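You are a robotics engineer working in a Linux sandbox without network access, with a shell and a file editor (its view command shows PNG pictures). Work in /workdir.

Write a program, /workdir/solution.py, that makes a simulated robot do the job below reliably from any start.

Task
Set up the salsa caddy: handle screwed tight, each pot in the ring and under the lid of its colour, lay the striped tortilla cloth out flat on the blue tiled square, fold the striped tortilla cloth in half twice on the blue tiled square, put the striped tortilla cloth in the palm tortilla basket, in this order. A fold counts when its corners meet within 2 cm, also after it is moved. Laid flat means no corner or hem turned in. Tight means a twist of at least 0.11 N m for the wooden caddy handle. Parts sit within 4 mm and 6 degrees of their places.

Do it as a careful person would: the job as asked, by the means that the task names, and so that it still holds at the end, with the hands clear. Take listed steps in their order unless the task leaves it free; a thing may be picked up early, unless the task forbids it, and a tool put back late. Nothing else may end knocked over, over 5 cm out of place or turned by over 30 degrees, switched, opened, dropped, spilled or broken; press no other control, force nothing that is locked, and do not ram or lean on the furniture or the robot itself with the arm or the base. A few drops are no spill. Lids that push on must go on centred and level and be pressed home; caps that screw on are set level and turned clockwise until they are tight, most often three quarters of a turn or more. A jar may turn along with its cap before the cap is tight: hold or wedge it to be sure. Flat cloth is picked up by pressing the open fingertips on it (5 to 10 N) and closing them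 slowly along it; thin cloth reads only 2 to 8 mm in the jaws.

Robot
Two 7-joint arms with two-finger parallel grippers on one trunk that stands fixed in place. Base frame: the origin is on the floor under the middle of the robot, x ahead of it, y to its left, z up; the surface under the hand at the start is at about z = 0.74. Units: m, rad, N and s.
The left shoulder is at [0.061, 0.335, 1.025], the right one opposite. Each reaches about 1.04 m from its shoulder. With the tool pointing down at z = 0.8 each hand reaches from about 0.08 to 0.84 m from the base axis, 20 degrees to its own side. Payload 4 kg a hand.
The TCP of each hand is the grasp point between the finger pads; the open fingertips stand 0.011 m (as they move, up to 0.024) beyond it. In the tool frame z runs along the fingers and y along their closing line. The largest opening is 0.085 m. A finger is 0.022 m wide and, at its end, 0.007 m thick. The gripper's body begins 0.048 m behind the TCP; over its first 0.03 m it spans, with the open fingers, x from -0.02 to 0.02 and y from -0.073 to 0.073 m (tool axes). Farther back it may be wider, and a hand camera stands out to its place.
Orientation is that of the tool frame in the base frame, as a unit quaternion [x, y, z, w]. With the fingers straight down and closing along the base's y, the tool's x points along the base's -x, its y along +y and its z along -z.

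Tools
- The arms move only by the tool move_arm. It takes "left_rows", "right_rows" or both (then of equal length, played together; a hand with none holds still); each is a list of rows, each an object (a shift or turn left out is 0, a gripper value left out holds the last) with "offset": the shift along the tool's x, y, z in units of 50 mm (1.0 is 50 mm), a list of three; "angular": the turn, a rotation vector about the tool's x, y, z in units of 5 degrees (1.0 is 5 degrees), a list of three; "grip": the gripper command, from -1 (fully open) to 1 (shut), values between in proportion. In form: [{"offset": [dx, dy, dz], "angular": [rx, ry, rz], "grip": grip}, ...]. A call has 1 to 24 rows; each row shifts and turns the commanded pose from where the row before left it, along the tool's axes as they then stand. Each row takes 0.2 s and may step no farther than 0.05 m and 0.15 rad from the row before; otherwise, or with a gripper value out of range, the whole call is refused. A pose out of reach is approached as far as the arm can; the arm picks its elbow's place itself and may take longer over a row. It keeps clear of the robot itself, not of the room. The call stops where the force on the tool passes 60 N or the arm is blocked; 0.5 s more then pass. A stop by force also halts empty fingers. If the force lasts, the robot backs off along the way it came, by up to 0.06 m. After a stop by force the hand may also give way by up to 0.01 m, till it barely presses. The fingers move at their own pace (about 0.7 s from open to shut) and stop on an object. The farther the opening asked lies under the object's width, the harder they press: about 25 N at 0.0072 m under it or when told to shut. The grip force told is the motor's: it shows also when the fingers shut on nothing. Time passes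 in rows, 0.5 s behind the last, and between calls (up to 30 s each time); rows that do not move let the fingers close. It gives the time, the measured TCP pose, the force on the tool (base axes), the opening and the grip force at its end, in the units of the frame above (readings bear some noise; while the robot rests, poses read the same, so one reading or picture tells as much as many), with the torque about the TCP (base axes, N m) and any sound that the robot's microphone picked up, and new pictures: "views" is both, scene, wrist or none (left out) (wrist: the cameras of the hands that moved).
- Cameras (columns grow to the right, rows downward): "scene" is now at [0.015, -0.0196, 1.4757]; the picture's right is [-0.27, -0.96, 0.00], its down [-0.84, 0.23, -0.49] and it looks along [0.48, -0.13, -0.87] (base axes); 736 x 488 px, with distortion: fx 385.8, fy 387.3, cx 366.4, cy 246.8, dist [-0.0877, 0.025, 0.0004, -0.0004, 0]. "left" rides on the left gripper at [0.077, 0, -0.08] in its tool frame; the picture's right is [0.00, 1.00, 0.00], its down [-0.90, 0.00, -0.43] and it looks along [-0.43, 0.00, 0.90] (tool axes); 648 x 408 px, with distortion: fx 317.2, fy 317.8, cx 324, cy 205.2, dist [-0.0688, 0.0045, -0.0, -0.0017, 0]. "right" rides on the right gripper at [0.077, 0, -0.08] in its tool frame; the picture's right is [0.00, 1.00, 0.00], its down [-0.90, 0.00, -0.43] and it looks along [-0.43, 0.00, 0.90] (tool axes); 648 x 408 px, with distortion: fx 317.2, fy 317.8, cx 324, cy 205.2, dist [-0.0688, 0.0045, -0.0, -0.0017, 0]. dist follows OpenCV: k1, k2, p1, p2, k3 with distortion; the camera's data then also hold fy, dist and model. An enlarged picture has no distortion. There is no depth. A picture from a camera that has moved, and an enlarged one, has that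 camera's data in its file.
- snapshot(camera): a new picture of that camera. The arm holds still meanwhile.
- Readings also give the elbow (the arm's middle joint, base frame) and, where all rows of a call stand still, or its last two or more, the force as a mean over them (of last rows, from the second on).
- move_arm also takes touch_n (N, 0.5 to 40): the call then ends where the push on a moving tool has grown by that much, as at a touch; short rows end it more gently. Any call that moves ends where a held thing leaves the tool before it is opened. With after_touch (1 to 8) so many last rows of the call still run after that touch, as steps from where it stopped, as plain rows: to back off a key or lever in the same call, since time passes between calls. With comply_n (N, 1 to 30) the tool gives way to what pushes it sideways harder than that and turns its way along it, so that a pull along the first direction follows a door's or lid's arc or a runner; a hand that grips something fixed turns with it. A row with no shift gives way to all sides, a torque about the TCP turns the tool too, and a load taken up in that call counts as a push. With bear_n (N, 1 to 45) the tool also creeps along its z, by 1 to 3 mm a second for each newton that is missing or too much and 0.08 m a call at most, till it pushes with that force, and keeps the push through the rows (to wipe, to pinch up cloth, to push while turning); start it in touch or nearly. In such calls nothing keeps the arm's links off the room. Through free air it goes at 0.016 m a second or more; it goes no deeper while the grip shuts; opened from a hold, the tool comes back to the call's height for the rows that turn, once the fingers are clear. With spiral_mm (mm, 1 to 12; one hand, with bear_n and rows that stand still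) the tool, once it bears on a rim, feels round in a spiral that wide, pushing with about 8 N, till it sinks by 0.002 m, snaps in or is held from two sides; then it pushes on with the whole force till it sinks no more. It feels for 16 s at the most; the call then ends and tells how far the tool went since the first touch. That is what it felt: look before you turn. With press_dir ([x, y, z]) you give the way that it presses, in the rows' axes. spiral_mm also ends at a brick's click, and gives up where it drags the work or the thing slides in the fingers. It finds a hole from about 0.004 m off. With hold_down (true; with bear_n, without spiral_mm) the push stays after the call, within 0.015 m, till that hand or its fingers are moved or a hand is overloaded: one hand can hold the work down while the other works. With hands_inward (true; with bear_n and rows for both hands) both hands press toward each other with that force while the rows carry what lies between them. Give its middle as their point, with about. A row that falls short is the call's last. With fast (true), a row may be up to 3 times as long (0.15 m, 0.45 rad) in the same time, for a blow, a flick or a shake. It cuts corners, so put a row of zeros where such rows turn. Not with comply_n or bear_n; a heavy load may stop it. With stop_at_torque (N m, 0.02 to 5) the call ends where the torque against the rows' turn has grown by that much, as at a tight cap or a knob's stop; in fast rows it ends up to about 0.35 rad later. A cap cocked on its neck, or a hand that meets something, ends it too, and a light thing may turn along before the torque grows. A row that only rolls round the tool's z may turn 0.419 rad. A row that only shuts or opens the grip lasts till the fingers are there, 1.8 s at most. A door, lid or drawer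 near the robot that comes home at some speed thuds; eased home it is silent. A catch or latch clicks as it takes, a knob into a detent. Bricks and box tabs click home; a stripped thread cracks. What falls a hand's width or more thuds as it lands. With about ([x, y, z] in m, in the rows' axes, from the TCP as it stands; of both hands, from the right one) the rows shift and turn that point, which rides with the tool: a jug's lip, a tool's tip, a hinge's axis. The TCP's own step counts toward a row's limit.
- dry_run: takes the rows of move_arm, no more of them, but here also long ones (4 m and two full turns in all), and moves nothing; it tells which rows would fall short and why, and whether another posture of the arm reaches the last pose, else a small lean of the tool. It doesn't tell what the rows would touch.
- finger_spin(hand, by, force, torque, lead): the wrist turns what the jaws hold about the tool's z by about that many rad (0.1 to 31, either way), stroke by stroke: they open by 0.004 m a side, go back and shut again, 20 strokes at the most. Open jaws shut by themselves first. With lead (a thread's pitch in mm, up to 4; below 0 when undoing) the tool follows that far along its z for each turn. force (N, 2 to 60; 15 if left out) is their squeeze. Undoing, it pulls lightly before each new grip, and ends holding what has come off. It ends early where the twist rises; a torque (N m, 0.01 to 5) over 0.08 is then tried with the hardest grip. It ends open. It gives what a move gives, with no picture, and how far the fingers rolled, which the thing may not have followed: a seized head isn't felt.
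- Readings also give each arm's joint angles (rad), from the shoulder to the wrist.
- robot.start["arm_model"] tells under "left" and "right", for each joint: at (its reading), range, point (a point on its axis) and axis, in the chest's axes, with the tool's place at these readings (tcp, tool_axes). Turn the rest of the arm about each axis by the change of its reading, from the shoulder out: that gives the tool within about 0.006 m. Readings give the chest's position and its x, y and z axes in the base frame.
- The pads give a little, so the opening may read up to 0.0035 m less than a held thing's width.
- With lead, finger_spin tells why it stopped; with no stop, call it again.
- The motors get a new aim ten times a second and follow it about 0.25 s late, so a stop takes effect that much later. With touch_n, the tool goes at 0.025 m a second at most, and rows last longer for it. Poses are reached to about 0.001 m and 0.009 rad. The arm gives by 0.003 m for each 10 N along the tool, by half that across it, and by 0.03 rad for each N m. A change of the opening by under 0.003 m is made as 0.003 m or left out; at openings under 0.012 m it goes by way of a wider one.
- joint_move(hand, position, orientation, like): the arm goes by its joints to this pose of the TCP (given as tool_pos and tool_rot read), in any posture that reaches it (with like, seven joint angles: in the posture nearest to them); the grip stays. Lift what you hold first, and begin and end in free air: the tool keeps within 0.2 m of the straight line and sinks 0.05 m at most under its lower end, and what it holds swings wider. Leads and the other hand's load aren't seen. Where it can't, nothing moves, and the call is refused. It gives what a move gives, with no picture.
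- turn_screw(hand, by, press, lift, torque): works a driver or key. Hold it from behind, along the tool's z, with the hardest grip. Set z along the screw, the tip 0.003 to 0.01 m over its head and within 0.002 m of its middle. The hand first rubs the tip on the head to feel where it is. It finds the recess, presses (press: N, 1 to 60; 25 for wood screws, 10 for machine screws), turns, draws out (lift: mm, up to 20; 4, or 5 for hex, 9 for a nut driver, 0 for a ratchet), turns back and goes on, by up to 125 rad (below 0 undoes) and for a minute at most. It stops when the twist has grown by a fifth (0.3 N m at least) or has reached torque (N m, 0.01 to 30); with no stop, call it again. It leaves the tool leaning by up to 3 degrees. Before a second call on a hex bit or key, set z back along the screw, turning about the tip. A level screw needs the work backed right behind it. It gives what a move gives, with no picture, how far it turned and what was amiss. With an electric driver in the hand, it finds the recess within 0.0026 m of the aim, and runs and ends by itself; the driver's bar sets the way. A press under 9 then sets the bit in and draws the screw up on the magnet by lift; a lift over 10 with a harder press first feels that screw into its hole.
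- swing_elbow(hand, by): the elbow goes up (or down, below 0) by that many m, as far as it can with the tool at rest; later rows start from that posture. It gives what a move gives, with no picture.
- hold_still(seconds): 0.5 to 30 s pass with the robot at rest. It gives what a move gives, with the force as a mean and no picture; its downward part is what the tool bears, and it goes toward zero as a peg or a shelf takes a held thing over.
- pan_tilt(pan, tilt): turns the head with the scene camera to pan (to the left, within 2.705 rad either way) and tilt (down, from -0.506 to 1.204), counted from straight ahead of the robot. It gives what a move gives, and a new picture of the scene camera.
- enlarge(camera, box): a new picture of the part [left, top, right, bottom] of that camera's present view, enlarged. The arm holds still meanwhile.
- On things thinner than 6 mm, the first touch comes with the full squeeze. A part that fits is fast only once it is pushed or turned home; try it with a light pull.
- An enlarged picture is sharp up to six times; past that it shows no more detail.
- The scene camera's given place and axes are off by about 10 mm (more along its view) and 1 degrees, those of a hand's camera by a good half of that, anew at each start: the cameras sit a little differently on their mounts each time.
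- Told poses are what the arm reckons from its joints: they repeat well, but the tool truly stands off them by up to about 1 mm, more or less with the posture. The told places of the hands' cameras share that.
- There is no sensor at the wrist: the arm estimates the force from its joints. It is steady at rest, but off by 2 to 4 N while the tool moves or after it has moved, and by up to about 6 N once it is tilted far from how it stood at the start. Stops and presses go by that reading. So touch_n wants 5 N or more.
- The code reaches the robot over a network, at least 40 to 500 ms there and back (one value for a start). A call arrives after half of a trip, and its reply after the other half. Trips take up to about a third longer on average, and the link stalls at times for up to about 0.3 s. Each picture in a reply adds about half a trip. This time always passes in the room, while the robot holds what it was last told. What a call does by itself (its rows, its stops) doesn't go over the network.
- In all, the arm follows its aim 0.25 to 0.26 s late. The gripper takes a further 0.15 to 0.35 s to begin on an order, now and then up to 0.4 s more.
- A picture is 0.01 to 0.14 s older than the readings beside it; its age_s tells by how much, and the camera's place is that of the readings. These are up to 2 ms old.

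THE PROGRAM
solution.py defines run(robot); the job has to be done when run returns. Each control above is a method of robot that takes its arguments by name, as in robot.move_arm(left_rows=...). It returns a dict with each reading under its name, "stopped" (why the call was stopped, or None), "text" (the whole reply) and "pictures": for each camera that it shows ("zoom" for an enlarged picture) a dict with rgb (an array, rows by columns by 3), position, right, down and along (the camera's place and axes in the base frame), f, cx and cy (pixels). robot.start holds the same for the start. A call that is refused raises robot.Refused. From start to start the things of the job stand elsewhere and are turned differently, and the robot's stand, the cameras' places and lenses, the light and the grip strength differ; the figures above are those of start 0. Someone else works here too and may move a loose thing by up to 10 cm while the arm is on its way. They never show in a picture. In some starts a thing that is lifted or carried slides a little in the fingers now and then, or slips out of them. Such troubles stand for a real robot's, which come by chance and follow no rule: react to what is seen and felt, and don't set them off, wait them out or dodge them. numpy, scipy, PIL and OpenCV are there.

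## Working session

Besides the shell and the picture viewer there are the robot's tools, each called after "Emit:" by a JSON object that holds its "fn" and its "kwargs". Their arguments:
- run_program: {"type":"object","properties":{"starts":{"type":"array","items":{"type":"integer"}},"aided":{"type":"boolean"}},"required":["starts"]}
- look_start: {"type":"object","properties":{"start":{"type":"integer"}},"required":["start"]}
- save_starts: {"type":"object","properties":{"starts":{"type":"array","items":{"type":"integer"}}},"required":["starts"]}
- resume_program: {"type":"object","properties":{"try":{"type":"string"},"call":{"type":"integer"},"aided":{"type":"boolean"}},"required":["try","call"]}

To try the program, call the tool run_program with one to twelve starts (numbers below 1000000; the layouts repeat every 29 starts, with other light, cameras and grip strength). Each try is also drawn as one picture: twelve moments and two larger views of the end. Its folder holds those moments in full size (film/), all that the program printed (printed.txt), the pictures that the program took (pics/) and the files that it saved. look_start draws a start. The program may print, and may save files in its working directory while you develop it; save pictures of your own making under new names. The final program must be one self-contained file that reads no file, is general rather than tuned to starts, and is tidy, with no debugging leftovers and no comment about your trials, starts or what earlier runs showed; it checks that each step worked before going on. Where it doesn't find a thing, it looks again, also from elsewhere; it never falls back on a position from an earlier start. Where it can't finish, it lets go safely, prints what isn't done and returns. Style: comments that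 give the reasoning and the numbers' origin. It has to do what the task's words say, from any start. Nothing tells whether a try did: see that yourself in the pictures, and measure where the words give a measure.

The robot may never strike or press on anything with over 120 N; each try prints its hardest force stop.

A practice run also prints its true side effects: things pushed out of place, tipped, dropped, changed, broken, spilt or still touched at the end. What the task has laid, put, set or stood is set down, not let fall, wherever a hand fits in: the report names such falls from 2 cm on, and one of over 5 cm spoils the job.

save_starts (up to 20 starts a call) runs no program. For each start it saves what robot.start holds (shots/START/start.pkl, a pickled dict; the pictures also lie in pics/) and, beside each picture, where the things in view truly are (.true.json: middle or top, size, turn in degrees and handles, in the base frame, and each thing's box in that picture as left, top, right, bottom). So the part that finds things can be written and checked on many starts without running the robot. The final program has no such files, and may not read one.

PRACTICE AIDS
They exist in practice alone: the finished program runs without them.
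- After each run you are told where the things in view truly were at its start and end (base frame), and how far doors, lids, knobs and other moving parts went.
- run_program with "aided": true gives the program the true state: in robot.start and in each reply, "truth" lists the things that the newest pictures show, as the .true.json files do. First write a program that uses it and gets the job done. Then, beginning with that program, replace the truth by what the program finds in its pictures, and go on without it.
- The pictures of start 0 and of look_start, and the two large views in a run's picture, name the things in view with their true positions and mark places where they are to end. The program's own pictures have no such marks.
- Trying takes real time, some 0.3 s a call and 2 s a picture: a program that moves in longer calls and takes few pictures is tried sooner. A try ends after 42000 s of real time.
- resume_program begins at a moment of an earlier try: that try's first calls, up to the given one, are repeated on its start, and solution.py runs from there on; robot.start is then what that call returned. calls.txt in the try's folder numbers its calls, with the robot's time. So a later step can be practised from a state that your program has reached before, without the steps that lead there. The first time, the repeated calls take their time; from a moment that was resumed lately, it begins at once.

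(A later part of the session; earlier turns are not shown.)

Emit:
{"fn": "run_program", "kwargs": {"starts": [5,16,24,27], "aided": true}}

```text
start 5: the program ran to its end; ended at 486 s after 270 calls; force stops 0; side effects: none; picture: runs/010_start5/film.png
truly, at the start (base frame, m): stone caddy base middle [0.745, -0.329, 0.756], turned -86.0 degrees; red salsa pot middle [0.615, -0.142, 0.761], turned 25.0 degrees; red pot lid middle [0.48, -0.326, 0.763], turned -86.0 degrees; green salsa pot middle [0.578, -0.29, 0.769], turned 48.0 degrees; green pot lid middle [0.455, -0.417, 0.763], turned -131.0 degrees; white cream pot middle [0.465, -0.509, 0.769], turned -179.0 degrees; white pot lid middle [0.475, -0.248, 0.763], turned -86.0 degrees; wooden caddy handle middle [0.56, -0.477, 0.81], turned -86.0 degrees; striped tortilla cloth middle [0.824, 0.321, 0.756], its own corners [[0.946, 0.318, 0.755], [0.868, 0.375, 0.747], [0.75, 0.266, 0.741], [0.849, 0.29, 0.744]], 23% lying open; blue tiled square top [0.615, -0.02, 0.74], turned 90.0 degrees; tortilla basket top [0.54, 0.318, 0.745], turned -85.0 degrees; purple prep board middle [0.522, -0.359, 0.744], turned -86.0 degrees; palm tortilla basket middle [0.54, 0.318, 0.76], turned -85.0 degrees
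truly, at the end (base frame, m): stone caddy base middle [0.745, -0.33, 0.756], turned -85.0 degrees; red salsa pot middle [0.61, -0.142, 0.761], turned 25.0 degrees; red pot lid middle [0.48, -0.326, 0.763], turned -86.0 degrees; green salsa pot middle [0.578, -0.29, 0.769], turned 48.0 degrees; green pot lid middle [0.455, -0.417, 0.763], turned -131.0 degrees; white cream pot middle [0.465, -0.509, 0.769], turned -179.0 degrees; white pot lid middle [0.475, -0.248, 0.763], turned -86.0 degrees; wooden caddy handle middle [0.745, -0.33, 0.82], turned -69.0 degrees; striped tortilla cloth middle [0.824, 0.321, 0.756], its own corners [[0.946, 0.318, 0.755], [0.868, 0.375, 0.747], [0.75, 0.266, 0.741], [0.849, 0.29, 0.744]], 23% lying open; blue tiled square top [0.615, -0.02, 0.74], turned 90.0 degrees; tortilla basket top [0.54, 0.318, 0.745], turned -85.0 degrees; purple prep board middle [0.522, -0.359, 0.744], turned -86.0 degrees; palm tortilla basket middle [0.54, 0.318, 0.76], turned -85.0 degrees; caddy leaflet middle [1.019, -0.045, 0.873], turned -78.0 degrees

start 16: the program ran to its end; ended at 522 s after 248 calls; force stops 0; side effects: none; picture: runs/010_start16/film.png
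truly, at the start (base frame, m): stone caddy base middle [0.585, -0.22, 0.756], turned -90.0 degrees; red salsa pot middle [0.423, -0.136, 0.769], turned -94.0 degrees; red pot lid middle [0.322, -0.246, 0.763], turned -91.0 degrees; green salsa pot middle [0.402, -0.247, 0.769], turned -91.0 degrees; green pot lid middle [0.276, -0.32, 0.762], turned -172.0 degrees; white cream pot middle [0.401, -0.325, 0.769], turned -91.0 degrees; white pot lid middle [0.323, -0.168, 0.763], turned -91.0 degrees; wooden caddy handle middle [0.39, -0.403, 0.81], turned -91.0 degrees; striped tortilla cloth middle [0.668, 0.474, 0.757], its own corners [[0.78, 0.442, 0.75], [0.714, 0.498, 0.742], [0.664, 0.479, 0.771], [0.723, 0.442, 0.779]], 20% lying open; blue tiled square top [0.465, 0.08, 0.74], turned 90.0 degrees; tortilla basket top [0.393, 0.397, 0.745], turned -87.0 degrees; palm tortilla basket middle [0.393, 0.397, 0.76], turned -87.0 degrees; purple prep board middle [0.362, -0.283, 0.744], turned -91.0 degrees
truly, at the end (base frame, m): stone caddy base middle [0.585, -0.22, 0.756], turned -90.0 degrees; red salsa pot middle [0.649, -0.219, 0.779], turned -111.0 degrees; red pot lid middle [0.648, -0.22, 0.809], turned -87.0 degrees; green salsa pot middle [0.553, -0.165, 0.779], turned -86.0 degrees; green pot lid middle [0.276, -0.32, 0.762], turned -172.0 degrees; white cream pot middle [0.553, -0.275, 0.779], turned -85.0 degrees; white pot lid middle [0.323, -0.168, 0.763], turned -91.0 degrees; wooden caddy handle middle [0.585, -0.22, 0.82], turned -63.0 degrees; striped tortilla cloth middle [0.668, 0.474, 0.757], its own corners [[0.78, 0.442, 0.75], [0.714, 0.498, 0.742], [0.664, 0.479, 0.771], [0.723, 0.442, 0.779]], 20% lying open; blue tiled square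 top [0.465, 0.08, 0.74], turned 90.0 degrees; tortilla basket top [0.393, 0.397, 0.745], turned -87.0 degrees; purple prep board middle [0.362, -0.283, 0.744], turned -91.0 degrees; palm tortilla basket middle [0.393, 0.397, 0.76], turned -87.0 degrees

start 24: the program ran to its end; ended at 398 s after 159 calls; force stops 0; side effects: none; picture: runs/010_start24/film.png
truly, at the start (base frame, m): stone caddy base middle [0.603, -0.378, 0.756], turned -107.0 degrees; red salsa pot middle [0.461, -0.173, 0.765], turned 123.0 degrees; red pot lid middle [0.323, -0.286, 0.763], turned -90.0 degrees; green salsa pot middle [0.274, -0.446, 0.767], turned -102.0 degrees; green pot lid middle [0.322, -0.364, 0.763], turned -90.0 degrees; white cream pot middle [0.402, -0.365, 0.769], turned -90.0 degrees; white pot lid middle [0.323, -0.208, 0.763], turned -90.0 degrees; wooden caddy handle middle [0.392, -0.443, 0.81], turned -90.0 degrees; striped tortilla cloth middle [0.652, 0.429, 0.758], its own corners [[0.774, 0.419, 0.741], [0.714, 0.461, 0.747], [0.612, 0.415, 0.741], [0.701, 0.394, 0.767]], 20% lying open; blue tiled square top [0.465, 0.03, 0.74], turned 90.0 degrees; tortilla basket top [0.385, 0.345, 0.745], turned -89.0 degrees; palm tortilla basket middle [0.385, 0.345, 0.76], turned -89.0 degrees; purple prep board middle [0.362, -0.322, 0.744], turned -90.0 degrees; caddy leaflet middle [0.848, 0.004, 0.873], turned -97.0 degrees
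truly, at the end (base frame, m): stone caddy base middle [0.603, -0.378, 0.756], turned -107.0 degrees; red salsa pot middle [0.664, -0.396, 0.779], turned 97.0 degrees; red pot lid middle [0.323, -0.286, 0.763], turned -90.0 degrees; green salsa pot middle [0.274, -0.446, 0.767], turned -101.0 degrees; green pot lid middle [0.322, -0.364, 0.763], turned -90.0 degrees; white cream pot middle [0.402, -0.365, 0.769], turned -90.0 degrees; white pot lid middle [0.323, -0.208, 0.763], turned -90.0 degrees; wooden caddy handle middle [0.603, -0.378, 0.82], turned -73.0 degrees; striped tortilla cloth middle [0.652, 0.429, 0.758], its own corners [[0.774, 0.419, 0.741], [0.714, 0.461, 0.747], [0.612, 0.415, 0.741], [0.701, 0.394, 0.767]], 20% lying open; blue tiled square top [0.465, 0.03, 0.74], turned 90.0 degrees; tortilla basket top [0.385, 0.345, 0.745], turned -89.0 degrees; purple prep board middle [0.362, -0.322, 0.744], turned -90.0 degrees; palm tortilla basket middle [0.385, 0.345, 0.76], turned -89.0 degrees

start 27: the program ran to its end; ended at 567 s after 295 calls; force stops 0; side effects: spilled 7 ml or g; something was spilt; picture: runs/010_start27/film.png
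truly, at the start (base frame, m): stone caddy base middle [0.68, -0.072, 0.756], turned 96.0 degrees; red salsa pot middle [0.515, -0.111, 0.769], turned -90.0 degrees; red pot lid middle [0.42, -0.361, 0.763], turned -171.0 degrees; green salsa pot middle [0.515, -0.189, 0.769], turned -90.0 degrees; green pot lid middle [0.435, -0.267, 0.763], turned -90.0 degrees; white cream pot middle [0.566, -0.276, 0.766], turned 142.0 degrees; white pot lid middle [0.424, -0.057, 0.759], turned -80.0 degrees; wooden caddy handle middle [0.505, -0.345, 0.81], turned -90.0 degrees; striped tortilla cloth middle [0.807, 0.51, 0.759], its own corners [[0.893, 0.436, 0.745], [0.862, 0.518, 0.741], [0.799, 0.525, 0.777], [0.853, 0.456, 0.788]], 20% lying open; blue tiled square top [0.565, 0.13, 0.74], turned 90.0 degrees; tortilla basket top [0.497, 0.453, 0.745], turned -94.0 degrees; palm tortilla basket middle [0.497, 0.453, 0.76], turned -94.0 degrees; purple prep board middle [0.475, -0.225, 0.744], turned -90.0 degrees
truly, at the end (base frame, m): stone caddy base middle [0.68, -0.116, 0.756], turned 96.0 degrees; red salsa pot middle [0.617, -0.122, 0.779], turned -44.0 degrees; red pot lid middle [0.618, -0.12, 0.809], turned -118.0 degrees; green salsa pot middle [0.718, -0.167, 0.779], turned -94.0 degrees; green pot lid middle [0.719, -0.166, 0.809], turned -85.0 degrees; white cream pot middle [0.706, -0.057, 0.779], turned 158.0 degrees; white pot lid middle [0.424, -0.057, 0.759], turned -80.0 degrees; wooden caddy handle middle [0.68, -0.116, 0.82], turned -61.0 degrees; striped tortilla cloth middle [0.807, 0.51, 0.759], its own corners [[0.893, 0.436, 0.745], [0.862, 0.518, 0.741], [0.799, 0.525, 0.777], [0.853, 0.456, 0.788]], 20% lying open; blue tiled square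 top [0.565, 0.13, 0.74], turned 90.0 degrees; tortilla basket top [0.497, 0.453, 0.745], turned -94.0 degrees; caddy leaflet middle [0.929, -0.037, 0.873], turned -94.0 degrees; purple prep board middle [0.475, -0.225, 0.744], turned -90.0 degrees; palm tortilla basket middle [0.497, 0.453, 0.76], turned -94.0 degrees
```

```bash
cd /workdir && for s in 5 16 24 27; do echo == $s; grep -E "^(NOTE (seat|twist|peck|closer|slide|square)|PRINT|[A-Za-z]*Error)|out of reach" runs/010_start$s/out.txt | sed -e 's/  */ /g' -e 's/NOTE //' | cut -c1-260 | head -30 | tr '\n' ';'; echo; done; grep -B8 -m1 PRINT runs/010_start24/out.txt | sed -e 's/  */ /g' | cut -c1-260;  grep -B8 -m1 PRINT runs/010_start16/out.txt | sed -e 's/  */ /g' | cut -c1-260
```

```text
== 5
square [-0.4159 0.9214] 0.0017512600705032418;slide [-1.7058 -0.0953 2.2305] [0. 0.9884 0. ];peck (0, 0) 0.0112;peck [0.0017 0. ] 0.0097;peck [0.0009 0.0015] 0.0111;peck [-0.0008 0.0015] 0.011;peck [-0.0017 0. ] 0.0113;peck [-0.0009 -0.0015] 0.0111;peck [ 0.0009 -0.0015] 0.0111;peck [0.0032 0. ] 0.0014;PRINT mount_handle: the base is no longer where it was seen;twist 0.03 0.19;slide [ 0.6658 -2.2907 -2.6275] [-0. -0.3966 0. ];seat red pot (0, 0) 0.0135;slide [ 0.4004 -2.068 -2.8678] [-0. -0.0555 0. ];seat red pot [0.002 0. ] 0.0092;slide [ 0.3329 -1.8637 -2.8173] [-0. 0.039 0. ];seat red pot [0.001 0.0017] 0.0101;slide [ 0.7682 -1.2321 -2.9212] [-0. -0.5663 0. ];seat red pot [-0.001 0.0017] 0.0135;slide [ 1.7314 -0.7526 -2.853 ] [-0. -1.9331 0. ];seat red pot [-0.002 0. ] 0.0135;slide [ 3.1222 -2.4401 -3.7298] [-0. -3.7339 0. ];seat red pot [-0.001 -0.0017] 0.0131;slide [ 3.6603 -2.9676 -3.6697] [-0. -4.5744 0. ];seat red pot [ 0.001 -0.0017] 0.013;slide [ 3.4595 -2.7972 -4.2071] [-0. -4.1028 0. ];PRINT place: the red pot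 did not go into its seat;slide [-0.5672 0.0071 -0.1405] [0. 0.6982 0. ];seat red pot (0, 0) 0.0076;
== 16
square [-0.0073 -0.244 ] -2.1978692414760036e-06;slide [-0.1616 0.3567 0.0721] [0. 0.1393 0. ];peck (0, 0) 0.0047;twist 0.03 0.19;slide [-0.6687 -0.8376 -0.7778] [-0. 1.0276 -0. ];seat red pot (0, 0) -0.0011;slide [-0.0908 0.3839 0.2533] [ 0. 0.01 -0. ];seat green pot (0, 0) -0.0009;slide [ 0.2893 0.0914 -0.0062] [-0. -0.2873 0. ];seat white pot (0, 0) 0.0002;PRINT place: the red lid is no longer where it was seen;slide [-0.0501 -1.1695 -0.4289] [-0. 0.1554 0. ];seat red lid (0, 0) -0.0001; #212 move_arm t=473.3 real=477 r[3] p=[0.2223, -0.3165, 0.9522] F=[0.2, 0.6, 0.1] Mz=-0.05 o=0.0853 g=0.1 q7=-0.079 e=[-0.1322, -0.3367, 1.3988] ['right hand out of reach, approached as far as the arm can: row 1 (row 1: joint 4 at its end (1 is at the shoulde; #214 move_arm t=477.5 real=480 r[5] p=[0.2218, -0.3166, 0.9505] F=[-0.4, -0.1, 0.2] Mz=0.05 o=0.0359 g=0.1 q7=0.229 e=[-0.131, -0.2659, 1.3941] ['right hand out of reach, approached as far as the arm can: row 5 (row 5: joint 4 at its end (1 is at the shoulder;PRINT place: a pose was out of reach; #229 move_arm t=496.2 real=500 r[3] p=[0.2237, -0.3205, 0.9521] F=[0.2, -0.3, 1.1] Mz=0.0 o=0.0848 g=0.1 q7=0.234 e=[-0.1319, -0.272, 1.395] ['right hand out of reach, approached as far as the arm can: row 1 (row 1: joint 4 at its end (1 is at the shoulder); ; #231 move_arm t=499.6 real=503 r[5] p=[0.2236, -0.3202, 0.9521] F=[-0.7, -0.5, 0.8] Mz=0.14 o=0.0363 g=0.1 q7=0.271 e=[-0.1313, -0.2629, 1.394] ['right hand out of reach, approached as far as the arm can: row 5 (row 5: joint 4 at its end (1 is at the shoulder;PRINT place: a pose was out of reach; #246 move_arm t=518.3 real=524 r[3] p=[0.2233, -0.3224, 0.9516] F=[0.7, -0.5, 0.6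] Mz=-0.02 o=0.0853 g=0.0 q7=0.333 e=[-0.1251, -0.257, 1.396] ['right hand out of reach, approached as far as the arm can: row 1 (row 1: joint 4 at its end (1 is at the shoulder); #248 move_arm t=521.5 real=526 r[5] p=[0.2233, -0.3225, 0.9514] F=[-0.3, 0.0, -0.6] Mz=-0.06 o=0.0363 g=0.1 q7=0.358 e=[-0.123, -0.252, 1.395] ['right hand out of reach, approached as far as the arm can: row 5 (row 5: joint 4 at its end (1 is at the shoulder);PRINT place: a pose was out of reach; raise Trouble("a pose was out of reach");<run_path>.Trouble: a pose was out of reach; raise Trouble("a pose was out of reach");<run_path>.Trouble: a pose was out of reach;
== 24
square [ 0.3612 -0.3307] 0.001309313764058176;slide [-0.516 0.0625 -0.1802] [0. 0.3039 0. ];peck (0, 0) 0.0144;peck [0.0017 0. ] 0.0054;twist 0.03 0.17;closer red pot s1.00 t14/14 e[ 0.2 -0.8 -0.4] red pot s1.00 t13/14 e[ 0.5 -1. -0.6];slide [-2.1251 -1.6778 1.4796] [-0. 3.0569 0. ];seat red pot (0, 0) -0.001;PRINT place: the red pot is not seen in its place; #140 move_arm t=364.9 real=389 r[3] p=[0.189, -0.4385, 0.9521] F=[0.9, -0.1, 0.9] Mz=-0.17 o=0.0851 g=0.1 q7=-0.119 e=[-0.2027, -0.468, 1.322] ['right hand out of reach, approached as far as the arm can: row 1 (row 1: joint 4 at its end (1 is at the shoulder); #142 move_arm t=368.1 real=391 r[5] p=[0.1885, -0.4378, 0.9521] F=[0.2, -0.3, 1.3] Mz=-0.08 o=0.0726 g=0.1 q7=-0.131 e=[-0.2039, -0.4709, 1.321] ['right hand out of reach, approached as far as the arm can: row 5 (row 5: joint 4 at its end (1 is at the shoulde;PRINT place: a pose was out of reach; #157 move_arm t=394.6 real=421 r[3] p=[0.1716, -0.4391, 0.9481] F=[0.4, -1.6, 2.2] Mz=-0.04 o=0.0851 g=0.0 q7=1.95 e=[0.1129, -0.1752, 1.4131] ['right hand out of reach, approached as far as the arm can: row 1 (row 1: joint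 4 at its end (1 is at the shoulder); #159 move_arm t=398.0 real=424 r[5] p=[0.1724, -0.4393, 0.947] F=[0.7, -0.2, 1.2] Mz=-0.14 o=0.0726 g=0.1 q7=2.094 e=[0.1589, -0.1841, 1.4068] ['right hand out of reach, approached as far as the arm can: row 5 (row 5: joint 4 at its end (1 is at the shoulder);PRINT place: a pose was out of reach; raise Trouble("a pose was out of reach");<run_path>.Trouble: a pose was out of reach; raise Trouble("a pose was out of reach");<run_path>.Trouble: a pose was out of reach;
== 27
square [0.5491 0.7715] -0.0008040230566460527;slide [-1.7577 0.2669 1.968 ] [ 0. 0.7108 -0. ];peck (0, 0) 0.0116;peck [0.0017 0. ] 0.0117;peck [0.0009 0.0015] 0.0029;twist 0.03 0.19;slide [ 1.347 -0.2967 0.3014] [-0. -2.05 0. ];seat red pot (0, 0) -0.0008;slide [-1.1267 1.5679 0.0998] [ 0. 1.5445 -0. ];seat green pot (0, 0) -0.0012;closer white pot s0.99 t19/18 e[ 0.5 0.9 -0. ] white pot s1.00 t18/18 e[ 1.1 1.1 -0.2];slide [-0.1266 -0.3535 0.5241] [-0. 0.2192 -0. ];seat white pot (0, 0) -0.0003;slide [-0.8109 0.1507 0.7449] [ 0. 0.9367 -0. ];seat red lid (0, 0) -0.0003;slide [ 0.1159 -0.1679 0.1139] [-0. 0.0988 -0. ];seat green lid (0, 0) -0.0008;PRINT place: the green lid is not seen in its place;closer green lid s0.60 t14/0 e[ 0.5 1.5 -1.9] green lid s0.56 t27/0 e[ -5.5 5.3 -13.7];PRINT place: the fingers met something on the way to the green lid;closer green lid s0.62 t13/0 e[ 0.5 1.2 -1.9] green lid s0.58 t17/0 e[ -5.1 1.1 -17.4];PRINT place: the green lid is no longer where it was seen;
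 #118 snapshot right
 #119 move_arm t=328.5 real=346 r[5] p=[0.5314, -0.4109, 0.9741] F=[0.4, 0.4, 2.8] Mz=-0.18 o=0.0851 g=0.0 q7=0.599 e=[0.208, -0.2779, 1.4161] 
 #120 snapshot right
 #121 move_arm t=331.1 real=349 r[4] p=[0.4427, -0.2685, 0.9717] F=[-0.8, -0.4, 1.3] Mz=-0.1 o=0.0851 g=0.1 q7=-0.075 e=[0.1021, -0.2849, 1.441] 
 #122 snapshot right
 #123 move_arm t=332.9 real=351 r[4] p=[0.5299, -0.1292, 0.9733] F=[-0.1, 0.2, 0.4] Mz=-0.13 o=0.0851 g=0.0 q7=-0.154 e=[0.1701, -0.1748, 1.3999] 
 #124 snapshot right
NOTE layout stud [0.1 0.2] red pot s0.99 t2/0 e[ 0.6 0.2 -0.6] | 0.80 | 0.99 H 1.00 loose rl1.00 rp0.62 gl0.79 gp0.68 wl1.00 wp1.00
PRINT place: the red pot is not seen in its place
 #165 move_arm t=398.1 real=399 r[4] p=[0.5301, -0.0803, 0.9735] F=[0.4, -0.6, 0.6] Mz=-0.04 o=0.0848 g=0.0 q7=-0.438 e=[0.1889, -0.1919, 1.401] 
 #166 snapshot right
NOTE layout stud [-0.7 -0.2] red pot s0.93 t0/0 e[-0.6 -0.9 -0.1] | green pot s0.90 t1/0 e[-0.7 -0.2 -1. ] | white pot s0.89 t1/0 e[-0.8 -0.8 -0.4] H 0.55 loose rl0.97 gl0.99 wl0.96
 #167 move_arm t=403.2 real=405 r[10] p=[0.3242, -0.2466, 0.8331] F=[0.8, 0.3, -0.2] Mz=0.11 o=0.0848 g=0.1 q7=0.11 e=[0.1791, -0.2549, 1.4211] 
 #168 snapshot right
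NOTE stands red lid s0.97 t2/0 e[-67.2 40.2 0. ] 0.0 0.0
 #169 move_arm t=405.2 real=407 r[1] p=[0.3242, -0.2466, 0.833] F=[0.8, 0.3, -0.2] Mz=0.13 o=0.0359 g=0.0 q7=0.11 e=[0.1791, -0.2549, 1.4211] 
 #170 move_arm t=407.1 real=409 r[6] p=[0.3239, -0.2466, 0.9402] F=[-0.5, -0.5, 0.2] Mz=-0.09 o=0.0359 g=0.0 q7=-0.134 e=[0.0862, -0.315, 1.4452] 
PRINT place: the red lid is no longer where it was seen
```

```bash
cd /workdir/dev; ls; wc -l src/*.py; cat src/00_head.py src/10_camera.py
```

```text
build.py
common.py
dbg.py
ed.py
kin.py
logs.py
montage.py
sol.py
src
t_b.py
t_cal.py
t_cal2.py
t_cal3.py
t_col.py
t_lay.py
t_prof.py
t_rim.py
t_rim2.py
t_v.py
x1.py
x2.py
x3.py
xlib.py
y1.py
y2.py
y3.py
  141 src/00_head.py
  147 src/10_camera.py
  216 src/20_motion.py
  222 src/30_parts.py
  286 src/40_caddy.py
   32 src/90_main.py
 1044 total
"""Set up the salsa caddy, then spread, fold and put away the tortilla cloth."""
import functools
import itertools

import cv2
import numpy as np
from scipy import ndimage
from scipy.optimize import least_squares
from scipy.spatial.transform import Rotation

cv2.setNumThreads(1)

TABLE = 0.74                # height of the work top, from the task
UP = np.array([0.0, 0.0, 1.0])
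HANDS = ("left", "right")
SIDE = {"left": 1, "right": -1}


class Trouble(Exception):
    """A step did not work; the message says what was seen or felt."""


# ---------------------------------------------------------------- geometry

def unit(v):
    v = np.asarray(v, float)
    return v / np.maximum(np.linalg.norm(v, axis=-1, keepdims=True), 1e-12)


def dist(a, b):
    """Distance in the plane of the table."""
    return float(np.hypot(a[0] - b[0], a[1] - b[1]))


def heading(v):
    return float(np.arctan2(v[1], v[0]))


def toward(angle):
    return np.array([np.cos(angle), np.sin(angle)])


def wrap(angle, period=2 * np.pi):
    return (angle + period / 2) % period - period / 2


def above(xy, height):
    """The point that stands `height` over the table at xy."""
    xy = np.asarray(xy, float)[..., :2]
    return np.concatenate([xy, np.full(xy.shape[:-1] + (1,), TABLE + height)], axis=-1)


def turned(rotvec):
    return Rotation.from_rotvec(rotvec).as_matrix()


def rotvec_of(matrix):
    return Rotation.from_matrix(matrix).as_rotvec()


def swing(a, b):
    """Rotation vector of the shortest turn that takes direction a to b."""
    axis = np.cross(a, b)
    return unit(axis) * np.arctan2(np.linalg.norm(axis), np.dot(a, b))


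class Frame:
    """A place and a turn on the table."""

    def __init__(self, centre, yaw=0.0):
        self.centre, self.yaw = np.array(centre[:2], float), float(yaw)
        self.axes = np.array([toward(yaw), toward(yaw + np.pi / 2)])

    def world(self, local):
        return self.centre + np.asarray(local, float) @ self.axes

    def local(self, point):
        return (np.asarray(point, float)[..., :2] - self.centre) @ self.axes.T


class Chart:
    """A map of a part of the table: rows run along the frame's x, columns along its y."""

    def __init__(self, frame, x_range, y_range, cell):
        self.frame, self.cell = frame, cell
        self.origin = np.array([x_range[0], y_range[0]])
        grid = np.meshgrid(np.arange(*x_range, cell), np.arange(*y_range, cell), indexing="ij")
        self.xy = frame.world(np.stack(grid, axis=-1)).astype(np.float32)

    def point(self, row_col):
        return self.frame.world(self.origin + np.asarray(row_col, float) * self.cell)

    def index(self, point):
        return (self.frame.local(point) - self.origin) / self.cell

    def read(self, layer, points):
        """Values of a layer of this chart at points of the table; 0 outside it."""
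        where = np.moveaxis(self.index(points), -1, 0)
        return ndimage.map_coordinates(layer.astype(np.float32, copy=False), where, order=1)


def disc(radius):
    return cv2.getStructuringElement(cv2.MORPH_ELLIPSE, (2 * radius + 1, 2 * radius + 1))


def opened(mask, radius):
    return cv2.morphologyEx(mask.astype(np.uint8), cv2.MORPH_OPEN, disc(radius)) > 0


def closed(mask, radius):
    return cv2.morphologyEx(mask.astype(np.uint8), cv2.MORPH_CLOSE, disc(radius)) > 0


def grown(mask, radius):
    return cv2.dilate(mask.astype(np.uint8), disc(radius)) > 0


def main_blob(mask, weight=None):
    """The connected part of a mask that holds the most weight (the most cells, if none)."""
    labels, count = ndimage.label(mask)
    if count == 0:
        return mask
    sums = ndimage.sum(mask if weight is None else weight, labels, np.arange(1, count + 1))
    return labels == 1 + np.argmax(sums)


def outline(mask):
    """(row, column) points round the largest blob of a mask."""
    contours, _ = cv2.findContours(mask.astype(np.uint8), cv2.RETR_EXTERNAL, cv2.CHAIN_APPROX_NONE)
    return max(contours, key=cv2.contourArea)[:, 0, ::-1]


def bounding_box(points, near_yaw=0.0):
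    """Smallest rectangle round points: its frame (within 45 degrees of near_yaw) and its sides."""
    _, _, angle = cv2.minAreaRect(np.asarray(points * 1000, np.float32))
    frame = Frame((0, 0), near_yaw + wrap(np.radians(angle) - near_yaw, np.pi / 2))
    local = frame.local(points)
    low, high = local.min(axis=0), local.max(axis=0)
    return Frame(frame.world((low + high) / 2), frame.yaw), high - low


# ---------------------------------------------------------------- cameras

# What the open fingers hide of a hand camera's picture (left half, pixels; the right half
# mirrors it), with room for the camera sitting 6 mm off its place.
FINGER_OUTLINE = np.array([[0, 328], [70, 322], [155, 238], [222, 238], [236, 320], [208, 408], [0, 408]])
WOOD = np.array([1.0, 0.8, 0.56], np.float32)   # the table's colour, as measured; white is then about 1.2


def balanced(rgb):
    """The picture with its exposure and colour cast taken out: the bare table is the grey card."""
    pixels = rgb[::3, ::3].reshape(-1, 3).astype(np.float32)
    red, green, blue = pixels.T
    wood = (red > 1.08 * green) & (red < 1.55 * green) & (green > 1.15 * blue) & (green < 1.7 * blue) & (green > 70)
    gain = WOOD / np.median(pixels[wood], axis=0) if wood.mean() > 0.02 else 0.6 / pixels.mean()
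    return rgb * np.float32(gain)


class View:
    """A picture and the camera that took it. `mount` corrects the told pose of the camera:
    a shift and a rotation vector, both in the camera's own axes."""

    def __init__(self, picture, camera, mount=np.zeros(6)):
        self.picture, self.camera = picture, camera
        u, _, vt = np.linalg.svd(np.array([picture["right"], picture["down"], picture["along"]]).T)
        self.pos = np.asarray(picture["position"]) + u @ vt @ mount[:3]
        self.rot = u @ vt @ turned(mount[3:6])
        self.focal = np.array([picture["f"], picture.get("fy", picture["f"])])
        self.middle = np.array([picture["cx"], picture["cy"]]) - 0.5    # from pixel edges to centres
        self.lens = np.asarray(picture.get("dist", np.zeros(5)), float)

    def rgb(self):
        return balanced(self.picture["rgb"])

    def free(self):
        """1 where the picture is clear of its border and of the hand's own fingers."""
        free = np.zeros(self.rgb.shape[:2], np.float32)
        free[2:-2, 2:-2] = 1
        if self.camera != "scene":
            mirrored = FINGER_OUTLINE * [-1, 1] + [free.shape[1], 0]
            cv2.fillPoly(free, [FINGER_OUTLINE, mirrored], 0)
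        return free

    def project(self, points):
        local = (np.asarray(points) - self.pos) @ self.rot
        depth = np.maximum(local[..., 2], 1e-3)
        x, y = local[..., 0] / depth, local[..., 1] / depth
        k1, k2, p1, p2, k3 = self.lens
        r2 = np.minimum(x * x + y * y, 3.0)     # the polynomial is void outside the picture
        radial = 1 + r2 * (k1 + r2 * (k2 + r2 * k3))
        bent = (x * radial + 2 * p1 * x * y + p2 * (r2 + 2 * x * x),
                y * radial + 2 * p2 * x * y + p1 * (r2 + 2 * y * y))
        return np.stack(bent, axis=-1) * self.focal + self.middle

    def at_pixels(self, pixels, image=None):
        """Bilinear samples of the picture (or of a layer made from it); 0 outside it."""
        image = self.rgb if image is None else image
        grid = np.clip(pixels, -9, 9999).astype(np.float32).reshape(len(pixels), -1, 2)
        return cv2.remap(image, grid, None, cv2.INTER_LINEAR).reshape(pixels.shape[:-1] + image.shape[2:])

    def shows(self, pixels):
        return self.at_pixels(pixels, self.free) > 0.99

    def draw(self, chart, height=0.0, image=None):
        """The chart as this picture shows it at a height over the table, and where it shows it."""
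        pixels = self.project(above(chart.xy, height))
        return self.at_pixels(pixels, image), self.shows(pixels)


# ---------------------------------------------------------------- the tiled square

SQUARE = 0.35               # side of the tiled square: three by three tiles with a star each
TILE = SQUARE / 3
STARS = np.array(list(itertools.product((-TILE, 0, TILE), repeat=2)))


def find_square(view):
    """Rough frame of the tiled square: the one large blue patch on the table."""
    chart = Chart(Frame((0, 0)), (0.1, 1.1), (-0.7, 0.7), 0.004)
    rgb, seen = view.draw(chart)
    red, green, blue = np.moveaxis(rgb, -1, 0)
    mask = seen & (blue > 1.25 * red + 0.015) & (green > 1.03 * red)
    labels, count = ndimage.label(opened(closed(mask, 3), 4))
    for label in range(1, count + 1):
        frame, sides = bounding_box(chart.xy[labels == label])
        if np.all(np.abs(sides - SQUARE) < 0.04):
            return frame
    return None


def star_pixels(view, square):
    """Which of the nine stars the picture shows, and at which pixels."""
    cell, half, search = 0.001, 37, 55
    angles = np.arange(8) * np.pi / 4
    points = np.where(np.arange(8) % 2, 13.4, 35.0)[:, None] * toward(angles).T     # mm, as printed
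    fine = np.zeros((8 * (2 * half + 1),) * 2, np.float32)
    cv2.fillPoly(fine, [np.round((points + half + 0.5) * 8 * 16 - 8).astype(np.int32)], 1, shift=4)
    pattern = cv2.resize(fine, None, fx=1 / 8, fy=1 / 8, interpolation=cv2.INTER_AREA)
    found, pixels = [], []
    for number, star in enumerate(STARS):
        span = (-(half + search) * cell, (half + search + 0.5) * cell)
        chart = Chart(Frame(square.world(star), square.yaw), span, span, cell)
        rgb, seen = view.draw(chart)
        light = np.log(rgb[..., 1] + 0.04)
        light -= cv2.GaussianBlur(light, (0, 0), 5)        # takes out the arms' shadows
        match = cv2.matchTemplate(light, pattern - cv2.GaussianBlur(pattern, (0, 0), 5), cv2.TM_CCOEFF_NORMED)
        row, col = np.unravel_index(np.argmax(match[1:-1, 1:-1]), match[2:, 2:].shape)
        near = match[row:row + 3, col:col + 3]
        tips = np.round(points + (row, col) + half + 1).astype(int)
        if near[1, 1] < 0.75 or not seen[tips[:, 0], tips[:, 1]].all():
            continue
        shift = [(a - c) / (2 * (a - 2 * b + c)) for a, b, c in (near[:, 1], near[1])]
        found.append(number)
        pixels.append(view.project(above(chart.point(np.add((row, col), shift) + half + 1), 0)))
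    return np.array(found, int), np.reshape(pixels, (-1, 2))


def calibrate(views, square):
    """Fit the square's frame and each camera's mount to the stars in the views.
    A hand's mount comes out because it looks from sides that lie half a turn apart."""
    cameras = ("scene",) + HANDS
    # How far the task says things are off: the head's mount 10 mm and 1 degree, the hands' a good
    # half of that, and each arm as a whole (the last three of a camera's nine numbers) 1 mm.
    spread = np.concatenate([np.repeat([0.01 * scale, 0.018 * scale, 0.001], 3) for scale in (1, 0.6, 0.6)])

    def unpack(x):
        return Frame(x[:2], x[2]), dict(zip(cameras, x[3:].reshape(3, 9)))

    def misfit(x):
        frame, mounts = unpack(x)
        errors = [(View(view.picture, view.camera, mounts[view.camera])
                   .project(above(frame.world(STARS[found]), 0) + mounts[view.camera][6:]) - pixels).ravel()
                  for view, (found, pixels) in zip(views, sightings)]
        return np.concatenate(errors + [0.5 * x[3:] / spread])

    x = np.concatenate([square.centre, [square.yaw], np.zeros(27)])
    for _ in range(3):
        square, mounts = unpack(x)
        sightings = [star_pixels(View(view.picture, view.camera, mounts[view.camera]), square) for view in views]
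        x = least_squares(misfit, x, loss="soft_l1", f_scale=2.0, x_scale=0.01).x
    errors = misfit(x)[:-len(spread)]
    if len(errors) < 40 or np.median(np.abs(errors)) > 2:       # a good fit leaves under 1 pixel
        raise Trouble("the stars of the tiled square were not made out")
    return unpack(x)
```

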